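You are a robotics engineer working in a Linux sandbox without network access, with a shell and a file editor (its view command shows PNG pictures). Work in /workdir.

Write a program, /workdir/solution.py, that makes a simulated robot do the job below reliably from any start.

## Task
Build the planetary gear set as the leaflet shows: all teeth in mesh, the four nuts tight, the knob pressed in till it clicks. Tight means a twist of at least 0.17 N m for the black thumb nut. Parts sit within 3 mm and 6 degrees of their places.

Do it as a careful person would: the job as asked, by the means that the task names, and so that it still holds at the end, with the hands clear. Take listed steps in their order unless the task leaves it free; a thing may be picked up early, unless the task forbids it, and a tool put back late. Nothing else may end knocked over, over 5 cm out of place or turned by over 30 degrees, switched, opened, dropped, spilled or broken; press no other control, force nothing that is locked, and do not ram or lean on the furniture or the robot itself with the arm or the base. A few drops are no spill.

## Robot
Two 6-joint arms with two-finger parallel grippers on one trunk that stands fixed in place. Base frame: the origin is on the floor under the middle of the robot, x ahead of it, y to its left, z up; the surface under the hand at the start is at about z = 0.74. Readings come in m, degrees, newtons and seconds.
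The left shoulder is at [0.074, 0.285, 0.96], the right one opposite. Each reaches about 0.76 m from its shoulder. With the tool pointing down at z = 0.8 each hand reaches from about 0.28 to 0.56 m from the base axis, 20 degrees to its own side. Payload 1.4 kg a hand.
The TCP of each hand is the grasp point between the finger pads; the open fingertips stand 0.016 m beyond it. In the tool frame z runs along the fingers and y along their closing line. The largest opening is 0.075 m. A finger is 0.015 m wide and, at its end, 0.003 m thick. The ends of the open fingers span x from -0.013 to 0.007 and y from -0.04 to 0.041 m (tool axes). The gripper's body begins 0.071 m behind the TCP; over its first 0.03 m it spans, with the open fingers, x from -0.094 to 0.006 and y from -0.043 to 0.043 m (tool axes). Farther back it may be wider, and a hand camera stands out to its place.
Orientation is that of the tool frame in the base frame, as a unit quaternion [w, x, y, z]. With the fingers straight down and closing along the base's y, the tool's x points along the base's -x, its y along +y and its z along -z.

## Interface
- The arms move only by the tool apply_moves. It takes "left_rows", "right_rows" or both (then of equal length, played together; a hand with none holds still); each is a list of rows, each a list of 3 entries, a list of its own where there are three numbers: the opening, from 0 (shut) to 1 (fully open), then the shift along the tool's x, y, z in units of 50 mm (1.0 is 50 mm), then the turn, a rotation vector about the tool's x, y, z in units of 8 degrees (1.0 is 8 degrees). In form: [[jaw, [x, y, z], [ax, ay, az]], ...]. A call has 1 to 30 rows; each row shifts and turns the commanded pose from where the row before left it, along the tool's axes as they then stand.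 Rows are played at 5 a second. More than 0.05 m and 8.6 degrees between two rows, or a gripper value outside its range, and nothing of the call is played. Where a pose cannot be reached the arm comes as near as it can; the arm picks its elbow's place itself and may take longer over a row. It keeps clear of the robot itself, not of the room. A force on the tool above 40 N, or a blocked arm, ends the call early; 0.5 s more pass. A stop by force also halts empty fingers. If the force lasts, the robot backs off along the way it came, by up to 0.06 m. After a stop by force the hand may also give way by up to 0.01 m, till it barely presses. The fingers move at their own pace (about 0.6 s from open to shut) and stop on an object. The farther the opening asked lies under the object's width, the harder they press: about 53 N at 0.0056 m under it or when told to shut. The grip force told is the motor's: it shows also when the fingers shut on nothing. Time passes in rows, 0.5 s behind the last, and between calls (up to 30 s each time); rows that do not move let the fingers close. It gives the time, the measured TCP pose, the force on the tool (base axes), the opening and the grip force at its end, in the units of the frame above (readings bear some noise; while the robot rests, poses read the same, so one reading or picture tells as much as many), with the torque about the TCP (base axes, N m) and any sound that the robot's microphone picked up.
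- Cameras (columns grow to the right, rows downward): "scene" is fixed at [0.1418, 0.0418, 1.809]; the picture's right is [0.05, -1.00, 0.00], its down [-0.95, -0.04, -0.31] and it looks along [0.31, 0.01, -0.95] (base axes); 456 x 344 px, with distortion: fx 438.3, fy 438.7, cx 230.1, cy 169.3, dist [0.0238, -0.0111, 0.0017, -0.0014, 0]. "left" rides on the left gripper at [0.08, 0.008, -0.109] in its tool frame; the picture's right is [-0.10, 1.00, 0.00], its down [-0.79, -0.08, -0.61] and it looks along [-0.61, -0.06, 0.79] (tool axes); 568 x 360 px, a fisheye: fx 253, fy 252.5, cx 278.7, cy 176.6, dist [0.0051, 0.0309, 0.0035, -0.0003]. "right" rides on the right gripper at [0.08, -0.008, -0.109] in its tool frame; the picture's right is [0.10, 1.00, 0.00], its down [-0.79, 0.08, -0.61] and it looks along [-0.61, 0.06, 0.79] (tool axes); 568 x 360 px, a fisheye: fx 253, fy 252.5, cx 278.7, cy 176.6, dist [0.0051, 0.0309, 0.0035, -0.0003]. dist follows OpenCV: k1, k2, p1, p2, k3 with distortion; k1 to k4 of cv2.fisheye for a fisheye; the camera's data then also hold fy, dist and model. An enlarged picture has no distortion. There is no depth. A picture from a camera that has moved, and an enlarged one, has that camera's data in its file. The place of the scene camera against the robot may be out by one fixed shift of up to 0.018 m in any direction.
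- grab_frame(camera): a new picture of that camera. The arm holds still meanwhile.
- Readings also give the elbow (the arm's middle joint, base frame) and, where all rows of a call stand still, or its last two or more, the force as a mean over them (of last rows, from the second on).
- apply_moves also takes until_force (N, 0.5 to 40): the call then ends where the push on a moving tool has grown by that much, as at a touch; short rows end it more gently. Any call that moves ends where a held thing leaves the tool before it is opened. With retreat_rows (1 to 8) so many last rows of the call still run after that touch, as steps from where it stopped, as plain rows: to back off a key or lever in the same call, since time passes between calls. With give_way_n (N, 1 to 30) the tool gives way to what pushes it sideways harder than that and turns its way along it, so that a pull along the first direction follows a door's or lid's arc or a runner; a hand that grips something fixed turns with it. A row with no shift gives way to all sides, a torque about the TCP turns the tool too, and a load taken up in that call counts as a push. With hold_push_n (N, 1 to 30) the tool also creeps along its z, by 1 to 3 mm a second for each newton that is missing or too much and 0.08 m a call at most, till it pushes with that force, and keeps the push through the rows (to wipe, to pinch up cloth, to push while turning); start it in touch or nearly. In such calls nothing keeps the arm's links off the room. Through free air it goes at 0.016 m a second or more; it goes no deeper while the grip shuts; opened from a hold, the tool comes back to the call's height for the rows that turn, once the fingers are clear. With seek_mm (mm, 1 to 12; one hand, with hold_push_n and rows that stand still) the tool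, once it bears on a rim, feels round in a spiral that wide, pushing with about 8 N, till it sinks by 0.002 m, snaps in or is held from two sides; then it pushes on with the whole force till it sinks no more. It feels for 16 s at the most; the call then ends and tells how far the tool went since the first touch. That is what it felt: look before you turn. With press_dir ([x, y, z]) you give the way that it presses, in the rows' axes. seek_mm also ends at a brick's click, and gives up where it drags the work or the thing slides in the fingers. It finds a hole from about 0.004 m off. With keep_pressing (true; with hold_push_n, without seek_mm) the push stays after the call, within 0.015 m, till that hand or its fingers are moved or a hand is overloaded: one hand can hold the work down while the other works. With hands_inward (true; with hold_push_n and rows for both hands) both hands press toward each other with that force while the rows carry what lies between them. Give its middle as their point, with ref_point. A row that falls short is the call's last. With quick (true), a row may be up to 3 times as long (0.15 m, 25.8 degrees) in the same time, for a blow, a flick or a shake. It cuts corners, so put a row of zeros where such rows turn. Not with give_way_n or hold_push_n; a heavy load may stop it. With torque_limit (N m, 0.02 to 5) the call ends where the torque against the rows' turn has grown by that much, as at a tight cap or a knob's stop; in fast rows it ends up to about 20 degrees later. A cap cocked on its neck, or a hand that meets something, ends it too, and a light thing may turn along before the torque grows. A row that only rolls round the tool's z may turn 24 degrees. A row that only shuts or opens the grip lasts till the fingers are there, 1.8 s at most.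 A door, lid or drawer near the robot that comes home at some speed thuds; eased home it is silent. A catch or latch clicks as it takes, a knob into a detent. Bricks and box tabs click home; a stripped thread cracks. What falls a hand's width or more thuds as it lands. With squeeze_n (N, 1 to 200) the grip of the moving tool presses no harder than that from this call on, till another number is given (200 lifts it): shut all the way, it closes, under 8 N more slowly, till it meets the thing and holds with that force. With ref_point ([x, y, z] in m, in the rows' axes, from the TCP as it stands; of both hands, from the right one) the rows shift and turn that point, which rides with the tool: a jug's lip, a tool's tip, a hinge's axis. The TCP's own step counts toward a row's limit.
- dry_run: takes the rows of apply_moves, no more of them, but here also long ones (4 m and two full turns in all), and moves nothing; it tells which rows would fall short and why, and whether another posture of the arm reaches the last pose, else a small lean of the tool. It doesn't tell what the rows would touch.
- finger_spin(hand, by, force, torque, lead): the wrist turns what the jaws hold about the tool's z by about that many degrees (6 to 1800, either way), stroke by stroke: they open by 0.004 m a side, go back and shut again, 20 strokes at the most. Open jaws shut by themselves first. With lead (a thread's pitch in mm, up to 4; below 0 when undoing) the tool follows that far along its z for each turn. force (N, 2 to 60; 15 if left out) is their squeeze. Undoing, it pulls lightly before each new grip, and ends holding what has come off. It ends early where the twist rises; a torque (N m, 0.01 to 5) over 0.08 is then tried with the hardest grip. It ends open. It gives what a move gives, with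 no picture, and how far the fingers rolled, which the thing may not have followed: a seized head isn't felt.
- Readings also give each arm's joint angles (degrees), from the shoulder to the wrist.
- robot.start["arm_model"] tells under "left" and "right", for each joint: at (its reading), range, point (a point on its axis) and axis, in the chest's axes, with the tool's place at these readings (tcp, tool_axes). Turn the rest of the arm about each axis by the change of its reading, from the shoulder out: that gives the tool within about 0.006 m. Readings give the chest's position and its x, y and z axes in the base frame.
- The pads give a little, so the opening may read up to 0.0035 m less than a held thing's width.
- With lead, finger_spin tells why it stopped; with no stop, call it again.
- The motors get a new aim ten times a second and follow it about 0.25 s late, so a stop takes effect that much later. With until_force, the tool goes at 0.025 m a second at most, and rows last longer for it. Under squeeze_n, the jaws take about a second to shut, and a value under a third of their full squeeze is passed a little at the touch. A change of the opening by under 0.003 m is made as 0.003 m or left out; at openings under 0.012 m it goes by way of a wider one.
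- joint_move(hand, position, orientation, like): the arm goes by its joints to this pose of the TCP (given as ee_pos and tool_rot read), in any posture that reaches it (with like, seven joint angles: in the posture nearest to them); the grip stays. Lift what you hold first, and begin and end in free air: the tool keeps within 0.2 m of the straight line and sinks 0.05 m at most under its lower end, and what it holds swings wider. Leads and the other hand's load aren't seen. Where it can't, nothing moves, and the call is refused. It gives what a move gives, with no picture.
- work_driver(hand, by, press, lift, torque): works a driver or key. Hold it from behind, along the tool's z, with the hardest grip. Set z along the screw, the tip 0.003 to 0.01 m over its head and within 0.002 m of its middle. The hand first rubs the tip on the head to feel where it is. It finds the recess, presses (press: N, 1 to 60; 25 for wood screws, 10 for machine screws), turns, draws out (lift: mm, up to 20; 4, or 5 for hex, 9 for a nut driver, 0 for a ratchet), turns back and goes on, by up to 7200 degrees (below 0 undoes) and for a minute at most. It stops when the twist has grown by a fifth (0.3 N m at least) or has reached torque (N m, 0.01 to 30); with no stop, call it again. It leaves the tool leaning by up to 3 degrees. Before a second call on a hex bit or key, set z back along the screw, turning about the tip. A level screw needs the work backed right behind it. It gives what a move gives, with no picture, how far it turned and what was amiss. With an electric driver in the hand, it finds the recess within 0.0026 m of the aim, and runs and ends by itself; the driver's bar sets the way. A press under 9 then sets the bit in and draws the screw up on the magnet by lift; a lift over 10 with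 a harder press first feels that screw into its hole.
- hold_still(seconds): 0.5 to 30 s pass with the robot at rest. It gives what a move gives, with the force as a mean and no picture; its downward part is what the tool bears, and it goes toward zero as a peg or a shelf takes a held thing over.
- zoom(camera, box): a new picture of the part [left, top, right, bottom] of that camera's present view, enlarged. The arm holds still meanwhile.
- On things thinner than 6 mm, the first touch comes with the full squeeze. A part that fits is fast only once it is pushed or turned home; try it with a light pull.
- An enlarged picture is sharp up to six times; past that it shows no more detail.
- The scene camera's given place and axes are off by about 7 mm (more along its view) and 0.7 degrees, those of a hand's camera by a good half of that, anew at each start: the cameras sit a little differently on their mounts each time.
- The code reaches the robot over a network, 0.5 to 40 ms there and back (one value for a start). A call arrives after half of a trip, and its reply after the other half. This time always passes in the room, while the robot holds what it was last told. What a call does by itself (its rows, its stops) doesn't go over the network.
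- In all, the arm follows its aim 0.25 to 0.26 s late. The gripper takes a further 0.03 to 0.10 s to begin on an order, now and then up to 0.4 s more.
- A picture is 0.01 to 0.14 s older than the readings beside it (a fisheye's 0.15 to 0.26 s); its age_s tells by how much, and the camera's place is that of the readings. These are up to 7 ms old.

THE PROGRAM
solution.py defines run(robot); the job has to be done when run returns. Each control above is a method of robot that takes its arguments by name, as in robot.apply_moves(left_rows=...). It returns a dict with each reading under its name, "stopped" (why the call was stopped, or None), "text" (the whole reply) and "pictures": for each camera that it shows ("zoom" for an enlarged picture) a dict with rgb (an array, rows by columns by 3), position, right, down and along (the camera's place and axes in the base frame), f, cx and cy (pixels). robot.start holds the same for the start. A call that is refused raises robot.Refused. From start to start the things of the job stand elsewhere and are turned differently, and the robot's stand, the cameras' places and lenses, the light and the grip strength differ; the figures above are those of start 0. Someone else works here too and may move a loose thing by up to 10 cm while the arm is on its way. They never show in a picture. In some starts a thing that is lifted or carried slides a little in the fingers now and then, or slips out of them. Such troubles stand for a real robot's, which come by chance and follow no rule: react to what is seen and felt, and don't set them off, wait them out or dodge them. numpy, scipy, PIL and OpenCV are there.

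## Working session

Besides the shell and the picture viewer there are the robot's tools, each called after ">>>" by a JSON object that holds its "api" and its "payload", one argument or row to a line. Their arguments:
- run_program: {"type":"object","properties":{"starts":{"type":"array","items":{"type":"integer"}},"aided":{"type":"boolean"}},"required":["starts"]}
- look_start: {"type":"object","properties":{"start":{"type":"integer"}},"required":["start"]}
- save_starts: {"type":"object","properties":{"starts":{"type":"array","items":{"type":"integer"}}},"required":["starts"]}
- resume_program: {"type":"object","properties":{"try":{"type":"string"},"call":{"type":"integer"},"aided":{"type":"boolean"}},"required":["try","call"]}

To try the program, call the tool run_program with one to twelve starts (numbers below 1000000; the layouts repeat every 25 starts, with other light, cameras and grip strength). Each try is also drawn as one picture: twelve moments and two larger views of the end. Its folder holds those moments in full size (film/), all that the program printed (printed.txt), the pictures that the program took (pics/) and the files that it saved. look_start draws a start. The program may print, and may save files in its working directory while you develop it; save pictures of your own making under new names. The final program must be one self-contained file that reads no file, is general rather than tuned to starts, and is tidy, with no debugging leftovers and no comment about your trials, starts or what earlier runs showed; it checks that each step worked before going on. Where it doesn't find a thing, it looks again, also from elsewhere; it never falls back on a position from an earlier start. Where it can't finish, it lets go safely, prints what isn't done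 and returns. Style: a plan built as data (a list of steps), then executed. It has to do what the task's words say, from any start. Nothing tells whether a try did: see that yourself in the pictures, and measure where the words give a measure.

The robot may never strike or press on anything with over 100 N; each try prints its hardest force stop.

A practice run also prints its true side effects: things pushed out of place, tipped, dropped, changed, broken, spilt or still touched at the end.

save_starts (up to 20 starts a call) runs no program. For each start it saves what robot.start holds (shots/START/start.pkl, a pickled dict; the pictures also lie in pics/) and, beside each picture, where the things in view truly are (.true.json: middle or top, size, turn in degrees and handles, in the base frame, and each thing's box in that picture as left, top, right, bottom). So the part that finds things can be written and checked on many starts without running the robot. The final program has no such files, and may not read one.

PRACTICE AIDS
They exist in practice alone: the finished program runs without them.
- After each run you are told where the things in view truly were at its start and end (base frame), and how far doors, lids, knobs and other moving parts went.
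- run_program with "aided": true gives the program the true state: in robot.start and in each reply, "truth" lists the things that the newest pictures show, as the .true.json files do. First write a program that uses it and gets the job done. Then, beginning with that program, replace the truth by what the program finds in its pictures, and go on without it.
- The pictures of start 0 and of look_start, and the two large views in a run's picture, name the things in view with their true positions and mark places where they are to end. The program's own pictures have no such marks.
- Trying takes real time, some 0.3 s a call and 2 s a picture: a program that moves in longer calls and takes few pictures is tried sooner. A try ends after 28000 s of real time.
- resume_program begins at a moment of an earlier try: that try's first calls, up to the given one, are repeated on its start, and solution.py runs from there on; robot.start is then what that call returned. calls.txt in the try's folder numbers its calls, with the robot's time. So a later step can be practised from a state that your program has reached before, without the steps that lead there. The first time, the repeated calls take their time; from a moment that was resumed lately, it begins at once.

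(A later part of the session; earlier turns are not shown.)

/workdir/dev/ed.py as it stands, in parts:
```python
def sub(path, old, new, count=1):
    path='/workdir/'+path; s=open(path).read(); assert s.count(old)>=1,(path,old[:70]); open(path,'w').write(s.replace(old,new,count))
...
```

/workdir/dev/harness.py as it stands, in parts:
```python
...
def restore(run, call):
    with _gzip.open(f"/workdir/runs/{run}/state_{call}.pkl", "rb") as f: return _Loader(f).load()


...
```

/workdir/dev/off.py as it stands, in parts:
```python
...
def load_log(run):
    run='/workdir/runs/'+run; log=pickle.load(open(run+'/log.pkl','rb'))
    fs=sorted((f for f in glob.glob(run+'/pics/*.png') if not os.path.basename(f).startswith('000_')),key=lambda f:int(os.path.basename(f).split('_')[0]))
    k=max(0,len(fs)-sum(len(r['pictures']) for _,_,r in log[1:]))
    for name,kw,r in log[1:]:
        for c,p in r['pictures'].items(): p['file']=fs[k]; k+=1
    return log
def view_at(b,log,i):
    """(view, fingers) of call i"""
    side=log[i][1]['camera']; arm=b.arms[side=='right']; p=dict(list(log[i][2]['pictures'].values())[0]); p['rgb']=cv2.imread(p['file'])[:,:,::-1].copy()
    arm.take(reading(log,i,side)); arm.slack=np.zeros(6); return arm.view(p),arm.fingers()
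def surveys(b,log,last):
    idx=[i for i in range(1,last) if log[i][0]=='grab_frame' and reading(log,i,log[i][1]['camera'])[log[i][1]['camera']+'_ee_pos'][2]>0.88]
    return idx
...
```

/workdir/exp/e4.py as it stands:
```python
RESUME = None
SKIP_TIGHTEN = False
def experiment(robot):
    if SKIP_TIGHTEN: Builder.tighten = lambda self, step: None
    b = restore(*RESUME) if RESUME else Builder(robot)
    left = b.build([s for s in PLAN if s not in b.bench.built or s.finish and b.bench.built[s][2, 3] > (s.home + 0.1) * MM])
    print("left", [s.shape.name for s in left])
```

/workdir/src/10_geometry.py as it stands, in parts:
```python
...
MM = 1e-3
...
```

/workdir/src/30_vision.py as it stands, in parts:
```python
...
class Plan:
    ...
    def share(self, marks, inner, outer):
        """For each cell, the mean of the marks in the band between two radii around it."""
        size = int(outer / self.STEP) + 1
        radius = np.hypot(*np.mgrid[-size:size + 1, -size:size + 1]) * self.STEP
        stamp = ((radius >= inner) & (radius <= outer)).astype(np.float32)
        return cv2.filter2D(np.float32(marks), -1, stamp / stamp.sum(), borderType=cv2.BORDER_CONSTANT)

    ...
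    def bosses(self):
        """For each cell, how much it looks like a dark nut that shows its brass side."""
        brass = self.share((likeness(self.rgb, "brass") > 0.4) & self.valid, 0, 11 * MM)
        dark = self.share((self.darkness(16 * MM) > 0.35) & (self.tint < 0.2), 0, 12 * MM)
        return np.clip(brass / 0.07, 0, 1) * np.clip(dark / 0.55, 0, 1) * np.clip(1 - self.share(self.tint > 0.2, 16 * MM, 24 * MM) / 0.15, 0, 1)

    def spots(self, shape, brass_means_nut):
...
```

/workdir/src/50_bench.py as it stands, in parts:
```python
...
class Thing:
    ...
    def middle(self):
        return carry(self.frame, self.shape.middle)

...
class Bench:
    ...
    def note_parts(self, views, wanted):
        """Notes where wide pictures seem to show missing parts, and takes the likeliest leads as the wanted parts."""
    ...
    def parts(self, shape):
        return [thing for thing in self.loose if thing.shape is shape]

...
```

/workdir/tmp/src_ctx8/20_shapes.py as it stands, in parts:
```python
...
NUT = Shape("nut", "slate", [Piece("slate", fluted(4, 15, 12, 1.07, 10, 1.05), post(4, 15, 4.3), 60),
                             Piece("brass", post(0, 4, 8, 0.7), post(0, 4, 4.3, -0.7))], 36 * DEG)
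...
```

```bash
cd /workdir && cat src/50_bench.py | sed -n 60,162p; sed -n 350,392p src/30_vision.py; cat dev/harness.py; ls runs/033*/state_* | tr '\n' ' ' | cut -c1-200
```

```text
        return not self.measured and self.votes < 0.45

    def is_like(self, other):
        return other.shape is self.shape and norm((other.middle - self.middle)[:2]) < 0.012 + self.shape.size / 4

    def skin(self):
        if self.measured or self.shape is not KNOB:
            return carry(self.frame, self.shape.skin)
        return carry(self.frame, KNOB.skin * [1.6, 1.6, 1.2])


class Bench:
    """The base with the parts that are on it, the loose parts, and the things that must not be touched."""

    def __init__(self):
        self.base, self.built, self.surveyed = None, {}, False
        self.loose, self.leads, self.empty_spots = [], [], []
        self.furniture = Relief().add_slope(0.63, 0, 0.08)
        self.unknown = Relief(self.furniture.heights)
        self.unknown.heights[280:] = np.maximum(self.unknown.heights[280:], TABLE + 0.05)
        self.unknown.heights[250:, :520] = BIN_TOP

    def assembly(self, without=None):
        """The base and the parts on it, as (shape, frame)."""
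        return [(BASE, self.base)] + [(step.shape, self.base @ frame) for step, frame in self.built.items() if step is not without]

    def relief(self, without=None):
        relief = Relief((self.furniture if self.surveyed else self.unknown).heights)
        for thing in self.loose:
            if thing is not without:
                relief.add(thing.skin())
        for shape, frame in self.assembly(without) if self.base is not None and without is not BASE else ():
            relief.add(carry(frame, shape.skin))
        return relief

    def note_furniture(self, views):
        """Finds the leaflet by the marks printed on it, and the bin by its colour. Each view comes with its fingers."""
        points = landmarks([view for view, _ in views])
        feet = points[:, 0] - (points[:, 2] - TABLE) * LEAFLET_SLOPE
        marks = (points[:, 2] > TABLE + 0.04) & (points[:, 2] < TABLE + 0.3) & (np.abs(feet - self.base[0, 3] - 0.15) < 0.1)
        feet, sides = feet[marks], points[marks, 1]
        lines = [(foot, skew) for foot in np.arange(0.58, 0.8, 0.004) for skew in np.arange(-0.26, 0.27, 0.02)]
        foot, skew = max(lines, key=lambda line: np.exp(-((feet - line[0] - line[1] * sides) / 0.008) ** 2).sum())
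        on_card = np.abs(feet - foot - skew * sides) < 0.01
        if on_card.sum() >= 12:
            self.furniture = Relief().add_slope(foot - 6 * MM, skew, np.percentile(sides[on_card], [2, 98]).mean())
        for view, fingers in views:
            low, high = Plan(view, TABLE, fingers), Plan(view, BIN_TOP, fingers)
            self.furniture.add(high.points[low.bin_cells() & high.bin_cells()])
        self.surveyed = True

    def note_parts(self, views, wanted):
        """Notes where wide pictures seem to show missing parts, and takes the likeliest leads as the wanted parts."""
        plans = [Plan(view, TABLE + 0.016, fingers) for view, fingers in views]
        for shape in [shape for shape in SPOT_RADII if wanted.count(shape) > len(self.parts(shape))]:
            spots = [spot for plan in plans for spot in plan.spots(shape, len(self.built) > 4) if self.in_the_open(spot[1], plan.view.eye)]
            while spots:
                best = max(spots, key=lambda spot: spot[0])[1]
                near = [norm(point - best) < 0.012 + shape.size / 4 for _, point in spots]
                votes, points = zip(*compress(spots, near))
                point, spots = np.average(points, 0, votes), list(compress(spots, np.logical_not(near)))
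                votes = sum(votes) / (1 + max(len(votes), sum(plan.shows(point) for plan in plans)))
                lead = Thing(shape, pose(position=[*point[:2], TABLE + 5 * MM]), votes)
                lead.votes /= 5 ** sum(lead.is_like(other) for other in self.empty_spots)
                self.leads.append(lead)
        for lead in sorted(self.leads, key=lambda lead: -lead.votes):
            if not self.is_vacant(lead.middle, lead.shape):
                self.leads.remove(lead)
            elif len(self.parts(lead.shape)) < wanted.count(lead.shape):
                self.leads.remove(lead)
                self.loose.append(lead)

    def forget(self, thing):
        """Notes that a part is not where it was thought to be."""
        self.loose.remove(thing)
        self.empty_spots.append(thing)
        self.leads = [lead for lead in self.leads if not lead.is_like(thing)]

    def floors(self, point):
        """The heights at which a part may lie there."""
        levels = [3] if np.abs(carry(inverse(self.base), point)[:2]).max() > 0.06 else []
        if norm((point - self.base[:3, 3])[:2]) < 0.1:
            levels += [PLATE] + [level for count, level in ((1, 28), (6, 39), (11, 50)) if len(self.built) >= count]
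        return TABLE + np.array(levels) * MM

    def parts(self, shape):
        return [thing for thing in self.loose if thing.shape is shape]

    def in_the_open(self, point, eye):
        return 0.17 < point[0] < 0.76 and -0.6 < point[1] < 0.72 and self.furniture.room(np.linspace(eye, point, 60), MM) > 0

    def is_vacant(self, point, shape):
        """Whether no known part lies at a point."""
        known = [(thing.shape, thing.frame) for thing in self.loose] + self.assembly()[1:]
        if shape is NUT:
            known += [(BASE, self.base)]
        for other, frame in known:
            distance = norm((point - carry(frame, other.middle))[:2])
            if {RING: 0.045, BASE: 0.06}.get(other, 0) * (other is not shape) <= distance < {BASE: 0.08, BRIDGE: 0.04}.get(other, other.radius + 8 * MM):
                return False
        return True


        self.points = np.stack(np.broadcast_arrays(middle[0] + span[:, None], middle[1] + span, height), -1)
        pixels = view.project(self.points).astype(np.float32)
        hidden = np.zeros(view.rgb.shape[:2], np.uint8)
        hidden[280:] = 1
        for piece in fingers[0].pieces:
            outline = view.project(carry(fingers[1], piece.mesh.reshape(-1, 3)))
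            cv2.fillConvexPoly(hidden, cv2.convexHull(outline.astype(np.int32)), 1)
        hidden = cv2.remap(cv2.dilate(hidden, np.ones((9, 9))), pixels[..., 0], pixels[..., 1], cv2.INTER_NEAREST)
        self.view, self.rgb = view, view.sample(pixels, 0.7)
        self.tint = np.ptp(self.rgb, axis=-1) / (self.rgb.max(-1) + 25)
        steep = -unit(self.points - view.eye)[..., 2] > 0.5
        self.valid = view.covers(pixels) & (hidden == 0) & steep & (norm(pixels - view.centre) < 270)

    def disc(self, radius):
        size = 2 * int(radius / self.STEP) + 1
        return cv2.getStructuringElement(cv2.MORPH_ELLIPSE, (size, size))

    def darkness(self, radius):
        """How much darker than their surroundings the things narrower than twice the radius are."""
        light = np.log(self.rgb.max(-1) + 10)
        return cv2.morphologyEx(light, cv2.MORPH_BLACKHAT, self.disc(radius)) * self.valid

    def share(self, marks, inner, outer):
        """For each cell, the mean of the marks in the band between two radii around it."""
        size = int(outer / self.STEP) + 1
        radius = np.hypot(*np.mgrid[-size:size + 1, -size:size + 1]) * self.STEP
        stamp = ((radius >= inner) & (radius <= outer)).astype(np.float32)
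        return cv2.filter2D(np.float32(marks), -1, stamp / stamp.sum(), borderType=cv2.BORDER_CONSTANT)

    def rim(self):
        """How plainly the likeliest black rim shows, and its middle."""
        lines = np.clip(self.darkness(7 * MM), 0, 0.7) * (likeness(self.rgb, "blue") < 0.2)
        votes = np.max([self.share(lines, radius - 2.5 * MM, radius + 2.5 * MM) for radius in np.array([65, 69, 73]) * MM], 0)
        return float(votes.max()), self.points[np.unravel_index(votes.argmax(), votes.shape)]

    def dark_discs(self):
        """For each cell, how much darker a disc the size of a nut is than nearly all sides around it."""
        light = cv2.GaussianBlur(np.log(self.rgb.max(-1) + 10), (0, 0), 1)
        steps = np.round(circle(1 / self.STEP, 16)[:, None] * np.array([[8], [15], [18]]) * MM).astype(int)
        inside, near, far = np.moveaxis([[np.roll(light, step, (0, 1)) for step in ray] for ray in steps], 1, 0)
        contrast = np.sort(np.maximum(near, far) - np.maximum(inside, inside.mean(0)), 0)[2:9].mean(0)
        return np.clip(contrast / 0.6, 0, 1) * self.share(self.tint < 0.2, 0, 0.01) ** 2 * (self.share(self.valid, 0, 0.016) > 0.9)



# ======== dev harness (not part of the final program)
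import pickle as _pickle, time as _time, traceback as _tb, os as _os, glob as _glob, gzip as _gzip
np.set_printoptions(precision=4, suppress=True, linewidth=190)
_REC = [None]


def note(*words):
    def show(w):
        if isinstance(w, (float, np.floating)): return f"{w:.2f}"
        if isinstance(w, np.ndarray): return "[" + " ".join(f"{x:.1f}" for x in w.ravel()) + "]"
        return str(w)
    with open("notes.txt", "a") as f: f.write(f"{len(_REC[0].log) - 1} " + " ".join(map(show, words)) + "\n")


def keep(tag, view, things, score=0.0):
    """Remembers a fit so that it can be drawn or redone offline."""
    _REC[0].fits.append((len(_REC[0].log) - 1, tag, view.number, view.frame, [(s.name, f) for s, f in things], score))


def gap6(d): return np.array(d) / np.repeat([MM, DEG], 3)


def true_parts():
    """(name, offset from the nearest spot, foot height, tilt, yaw on base) of the parts that are over the base"""
    truth = next((r["truth"] for _, _, r in reversed(_REC[0].log) if r.get("truth")), None)
    base = [t for t in truth or [] if t["name"] == "gear base"]
    if not base: return []
    centre, yaw, out = np.array(base[0]["centre"]), base[0]["yaw"] * DEG, []
    for t in truth:
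        d = (np.array(t["centre"]) - centre) * [1, 1, 0]
        if t is not base[0] and norm(d) < 0.09:
            miss = min((rz(yaw) @ spot - d for spot in [CENTRE, *STUDS]), key=norm)
            out.append((t["name"].split()[-2 if "gear" in t["name"] else -1], miss[:2] / MM, round((t["foot_top_z"][0] - TABLE) / MM), t["tilt"], round(t["yaw"] - yaw / DEG)))
    return out


def true_miss(arm, step):
    some = [t for t in true_parts() if t[0] == step.shape.name]
    if not some: return ""
    t = max(some, key=lambda t: t[2])
    return f"TRUE [{t[1][0]:.1f} {t[1][1]:.1f}] foot {t[2]} tilt {t[3]}"


def true_state():
    return " ".join(f"{n[:2]}({m[0]:.0f},{m[1]:.0f},z{z}" + (f",t{t}" if t else "") + ")" for n, m, z, t, y in true_parts())


class _Saver(_pickle.Pickler):
    def persistent_id(self, o):
        if isinstance(o, Shape): return "shape", o.name
        if isinstance(o, Step): return "step", PLAN.index(o)
        if isinstance(o, Recorder): return "robot", 0
        if isinstance(o, type) and globals().get(o.__name__) is o: return "class", o.__name__


class _Loader(_pickle.Unpickler):
    def persistent_load(self, pid):
        kind, key = pid
        return {"shape": lambda: globals()[key.upper()], "step": lambda: PLAN[key], "robot": lambda: _REC[0], "class": lambda: globals()[key]}[kind]()


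def checkpoint(builder):
    for r in (builder.bench.furniture, builder.bench.unknown): r.grown = {}
    with _gzip.open(f"state_{len(_REC[0].log) - 1}.pkl", "wb", 1) as f: _Saver(f).dump(builder)
    note("CHECKPOINT", len(builder.bench.built), "built", true_state())


def restore(run, call):
    with _gzip.open(f"/workdir/runs/{run}/state_{call}.pkl", "rb") as f: return _Loader(f).load()


class Recorder:
    def __init__(self, robot):
        self._robot, self.start, self.Refused, self.fits, self.pictures = robot, robot.start, robot.Refused, [], 0
        self.log = [("start", {}, self._strip(robot.start))]

    def _strip(self, r):
        r = dict(r)
        r["pictures"] = {c: {k: v for k, v in p.items() if k != "rgb"} for c, p in r.get("pictures", {}).items()}
        return r

    def __getattr__(self, name):
        def call(**kw):
            r = getattr(self._robot, name)(**kw)
            for p in r.get("pictures", {}).values(): p["number"] = len(self.log)
            self.log.append((name, kw, self._strip(r)))
            return r
        return call


_main = globals().get("experiment") or run


def run(robot):
    rec = _REC[0] = Recorder(robot)
    t0, c0 = _time.time(), _time.process_time()
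    try:
        _main(rec)
    except BaseException:
        print(_tb.format_exc()[-1500:])
    finally:
        _pickle.dump(rec.log, open("log.pkl", "wb")); _pickle.dump(rec.fits, open("fits.pkl", "wb"))
        print("calls", len(rec.log), "wall", round(_time.time() - t0), "cpu", round(_time.process_time() - c0))
runs/033_start26/state_124.pkl runs/033_start26/state_145.pkl runs/033_start26/state_178.pkl runs/033_start26/state_206.pkl runs/033_start26/state_233.pkl runs/033_start26/state_258.pkl runs/033_start
```

```bash
cd /workdir && ls -t tmp/*.py | head -5; cat $(ls -t tmp/*.py | head -1); cat dev/ed.py; cat dev/build.py; for r in 26 35 41 42 45 46; do echo $r $(ls runs/033_start$r/state_* | sed 's/.*state_//; s/.pkl//' | sort -n | tr '\n' ' '); done
```

```text
tmp/t5.py
tmp/t4.py
tmp/t3.py
tmp/t1.py
tmp/t2.py
import sys; sys.path.insert(0,'/workdir/dev')
from off import *
def chain(b,th,step,n=5):
    b.bench.loose=[t for t in b.bench.loose if t.shape is not th.shape]+[th]
    for k in range(n):
        t=time.time(); gr=b.best_grasp(th,step)
        print('  tilt %.0f'%(tilt(th.frame)/DEG),th.middle.round(3),gr and (gr.arm.side,gr.purpose.name,'w',gr.hold.width,'lean',round(180-tilt(th.frame@gr.grip)/DEG),'in part',round(180-tilt(gr.grip)/DEG),gr.opening),'%.1fs'%(time.time()-t))
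        if not gr or gr.purpose.name=='fit': break
        c,target,o=best_placing(gr.arm,gr.grip,gr.hold.width*MM,gr.purpose,b.bench.relief(th)); print('     put tilt %.0f lean %.0f'%(tilt(target)/DEG,180-tilt(target@gr.grip)/DEG))
        if gr.purpose.name=='stand': target=levelled(th.shape,target,60*DEG) if tilt(target)<55*DEG else target
        if th.shape is KNOB: target=turned(target,swing(target[:3,2],unit(unit(target[:3,2]*[1,1,0])*np.sin(73*DEG)+UP*np.cos(73*DEG))),carry(target,UP*.045))
        th.frame=resting(th.shape,target,TABLE)
def fitted(run,c,tag): return [f for f in pickle.load(open(f'/workdir/runs/{run}/fits.pkl','rb')) if f[0]<=c and f[1]==tag and f[5]>.6][-1][4][0][1]
if sys.argv[1]=='a':
  for run,c in (('033_start42',9999),('033_start35',912)):
    print(run); b=restore(run,states(run)[-1]); chain(b,Thing(KNOB,fitted(run,c,'knob'),1,True),PLAN[15])
  print('nut'); b=restore('033_start41',759); chain(b,Thing(NUT,overturned(NUT,fitted('033_start41',823,'nut')),1,True),PLAN[14])
  print('nut45'); b=restore('033_start45',684); chain(b,Thing(NUT,levelled(NUT,fitted('033_start45',709,'nut')),1,True),PLAN[14])
else:
  b=restore('033_start45',305)
  for slant,way in ((180,0),(125,30),(125,200),(90,100),(0,0)):
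    print('planet',slant); chain(b,Thing(PLANET,resting(PLANET,pose(rz(way*DEG)@ry(slant*DEG),[.4,-.15,.75]),TABLE),1,True),PLAN[7])
  for way in ():
    print('bushing'); chain(b,Thing(BUSHING,resting(BUSHING,pose(rz(way*DEG)@ry(90*DEG),[.42,-.2,.75]),TABLE),1,True),PLAN[4])
def sub(path, old, new, count=1):
    path='/workdir/'+path; s=open(path).read(); assert s.count(old)>=1,(path,old[:70]); open(path,'w').write(s.replace(old,new,count))
def between(path, start, end, new):
    path='/workdir/'+path; s=open(path).read(); a=s.index(start); b=s.index(end,a+1); open(path,'w').write(s[:a]+new+s[b:])
V,B,G,N,A,M='src/30_vision.py','src/70_builder.py','src/65_grasps.py','src/50_bench.py','src/40_arm.py','src/60_moves.py'
"""build.py final | build.py dev [experiment.py];  lines ending in #dev are left out of the final program"""
import glob,sys
text=''.join(open(f).read() for f in sorted(glob.glob('/workdir/src/*.py')))
if sys.argv[1]!='final':
    for f in sys.argv[2:]: text+='\n\n'+open(f).read()
    text+=open('/workdir/dev/harness.py').read()
else: text=''.join(l for l in text.splitlines(True) if not l.rstrip().endswith('#dev'))
compile(text,'solution.py','exec')
open('/workdir/solution.py','w').write(text.rstrip()+'\n')
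26 124 145 178 206 233 258 289 317 351 421 469 492 516 574 604 668 718 770 809 859
35 120 140 172 197 224 249 275 322 396 444 477 505 528 586 628 685 726 777 815 870
41 126 150 182 208 234 288 317 343 371 417 460 483 548 601 627 683 706 759 1506 1556 1651 1671
42 128 152 174 199 224 289 316 340 392 437 486 565 593 646 669 727 752 803 827 884
45 121 143 172 196 248 275 305 328 356 405 436 461 485 537 560 612 633 684
46 141 164 188 211 237 260 287 330 376 418 446 468 494 548 576 628 686 739
```

```bash
cd /workdir && cat > tmp/e.py <<'EOF'
import sys; sys.path.insert(0,'/workdir/dev')
from ed import *
sub(V,"""        return np.clip(brass / 0.07, 0, 1) * np.clip(dark / 0.55, 0, 1) * np.clip(1 - self.share(self.tint > 0.2, 16 * MM, 24 * MM) / 0.15, 0, 1)
""","""        alone = np.clip(1 - self.share(self.tint > 0.2, 16 * MM, 28 * MM) / 0.1, 0, 1)
        return 0.9 * np.tanh(brass / 0.06) * np.tanh((dark / 0.45) ** 2) * alone
""")
EOF
python tmp/e.py; cat dev/off.py; cat tmp/t4.py
```

```text
"""offline helpers: the dev build with a dummy robot"""
import sys,time,gzip,pickle,glob,os
sys.path.insert(0,'/workdir/dev')
os.system('cd /workdir && python dev/build.py dev exp/e4.py >/dev/null')
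g={'__name__':'sol'}; exec(open('/workdir/solution.py').read(),g); globals().update({k:v for k,v in g.items() if not k.startswith('__')})
class R:
    log=[0]; Refused=Exception
g['_REC'][0]=R(); g['note']=lambda *a: None; g['keep']=lambda *a: None
def load_log(run):
    run='/workdir/runs/'+run; log=pickle.load(open(run+'/log.pkl','rb'))
    fs=sorted((f for f in glob.glob(run+'/pics/*.png') if not os.path.basename(f).startswith('000_')),key=lambda f:int(os.path.basename(f).split('_')[0]))
    k=max(0,len(fs)-sum(len(r['pictures']) for _,_,r in log[1:]))
    for name,kw,r in log[1:]:
        for c,p in r['pictures'].items(): p['file']=fs[k]; k+=1
    return log
def view_at(b,log,i):
    """(view, fingers) of call i"""
    side=log[i][1]['camera']; arm=b.arms[side=='right']; p=dict(list(log[i][2]['pictures'].values())[0]); p['rgb']=cv2.imread(p['file'])[:,:,::-1].copy()
    arm.take(reading(log,i,side)); arm.slack=np.zeros(6); return arm.view(p),arm.fingers()
def surveys(b,log,last):
    idx=[i for i in range(1,last) if log[i][0]=='grab_frame' and reading(log,i,log[i][1]['camera'])[log[i][1]['camera']+'_ee_pos'][2]>0.88]
    return idx
def states(run): return sorted(int(f.split('_')[-1][:-4]) for f in glob.glob(f'/workdir/runs/{run}/state_*.pkl'))
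def reading(log,i,side): return next(r for _,_,r in log[i::-1] if side+'_ee_pos' in r)
import sys; sys.path.insert(0,'/workdir/dev')
from off import *
b=restore('032_start5',782); b.bench.leads=[]; b.bench.empty_spots=[]
F=pickle.load(open('/workdir/runs/032_start5/fits.pkl','rb'))
th=Thing(NUT,[f for f in F if f[0]==796][0][4][0][1],1,True); b.bench.loose=[th]
for k in range(4):
    th.failures=k; t=time.time(); gr=b.best_grasp(th,PLAN[13]); print(gr and (gr.arm.side,gr.purpose.name,round(180-tilt(th.frame@gr.grip)/DEG),round(180-tilt(gr.grip)/DEG),gr.opening,(th.frame@gr.grip)[:3,0].round(2)),round(time.time()-t,1))
b=restore('032_start16',states('032_start16')[-1]); b.bench.leads=[]; b.bench.empty_spots=[]
F=pickle.load(open('/workdir/runs/032_start16/fits.pkl','rb'))
for c in (226,228,242):
  th=b.bench.parts(BUSHING)[0]; th.frame=levelled(BUSHING,[f for f in F if f[0]==c][0][4][0][1]); th.measured=True
  for k in range(2):
    th.failures=k; t=time.time(); gr=b.best_grasp(th,PLAN[4]); print(c,gr and (gr.arm.side,gr.purpose.name,round(180-tilt(th.frame@gr.grip)/DEG),round(180-tilt(gr.grip)/DEG),gr.opening,(th.frame@gr.grip)[:3,0].round(2)),round(time.time()-t,1))
  if c==228: b.bench.loose=[th]
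b=restore('032_start5',134); b.bench.leads=[]; b.bench.empty_spots=[]
F=pickle.load(open('/workdir/runs/032_start5/fits.pkl','rb'))
th=min(b.bench.parts(BUSHING),key=lambda t:t.middle[0]); th.frame=levelled(BUSHING,[f for f in F if f[0]==139][0][4][0][1]); th.measured=True
for k in range(3):
    t=time.time(); gr=b.best_grasp(th,PLAN[1]); print(gr and (gr.arm.side,gr.purpose.name,round(180-tilt(th.frame@gr.grip)/DEG),round(180-tilt(gr.grip)/DEG),gr.opening),round(time.time()-t,1))
    if gr.purpose.name=='fit': break
    c,target,o=best_placing(gr.arm,gr.grip,gr.hold.width*MM,gr.purpose,b.bench.relief(th)); th.frame=resting(BUSHING,target,TABLE); print(c,th.middle)
```

```bash
cd /workdir && cat > tmp/t6.py <<'EOF'
import sys; sys.path.insert(0,'/workdir/dev')
from off import *
for run,st in (('033_start45',684),('033_start41',759),('033_start46',739)):
    b=restore(run,st); log=load_log(run)
    idx=[i for i in surveys(b,log,len(log)) if i>st][:8]
    truth=next(r['truth'] for _,_,r in log[idx[-1]::-1] if r.get('truth'))
    alln={}
    for i in idx:
        for t in log[i][2].get('truth',[]):
            if 'nut' in t['name']: alln[tuple(np.round(t['centre'],2))]=t['tilt']
    print(run,idx,alln, 'base',b.bench.base[:2,3].round(2))
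    views=[view_at(b,log,i) for i in idx]
    b.bench.loose=[t for t in b.bench.loose if t.shape is not NUT]; b.bench.leads=[]; b.bench.empty_spots=[]
    b.bench.note_parts(views,[NUT]*6)
    for t in b.bench.parts(NUT): print('  ',t.middle.round(3),round(t.votes,2))
EOF
OMP_NUM_THREADS=1 python tmp/t6.py
```

```text
033_start45 [756, 758, 760, 763, 766, 768, 771, 773] {(np.float64(0.35), np.float64(-0.0), np.float64(0.8)): 0, (np.float64(0.28), np.float64(0.02), np.float64(0.8)): 0, (np.float64(0.32), np.float64(0.04), np.float64(0.8)): 0, (np.float64(0.35), np.float64(-0.33), np.float64(0.75)): 90} base [0.3  0.01]
   [ 0.421 -0.349  0.752] 0.42
   [ 0.345 -0.337  0.752] 0.3
   [ 0.498 -0.342  0.752] 0.29
   [ 0.38  -0.263  0.752] 0.23
   [ 0.451 -0.351  0.752] 0.23
   [ 0.538 -0.341  0.752] 0.18
033_start41 [790, 792, 795, 797, 800, 802, 805, 807] {(np.float64(0.32), np.float64(0.09), np.float64(0.8)): 0, (np.float64(0.34), np.float64(0.05), np.float64(0.8)): 0, (np.float64(0.27), np.float64(0.07), np.float64(0.8)): 0, (np.float64(0.42), np.float64(-0.11), np.float64(0.75)): 180} base [0.31 0.07]
   [ 0.425 -0.107  0.752] 0.52
   [ 0.479 -0.284  0.752] 0.32
   [0.383 0.005 0.752] 0.28
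   [ 0.533 -0.282  0.752] 0.27
   [ 0.429 -0.284  0.752] 0.23
   [0.43  0.413 0.752] 0.23
033_start46 [795, 798, 800, 802, 805, 807, 809, 812] {(np.float64(0.77), np.float64(-0.07), np.float64(0.75)): 90, (np.float64(0.25), np.float64(0.0), np.float64(0.8)): 0, (np.float64(0.28), np.float64(0.05), np.float64(0.8)): 0, (np.float64(0.32), np.float64(0.02), np.float64(0.8)): 0} base [0.3  0.01]
   [ 0.476 -0.358  0.752] 0.32
   [ 0.434 -0.36   0.752] 0.32
   [0.455 0.342 0.752] 0.31
   [ 0.51  -0.36   0.752] 0.3
   [ 0.604 -0.366  0.752] 0.24
   [ 0.39  -0.262  0.752] 0.23
```

```bash
cd /workdir && python dev/build.py dev exp/e4.py && cp -r src tmp/src_ctx9
```

```text
(no output)
```

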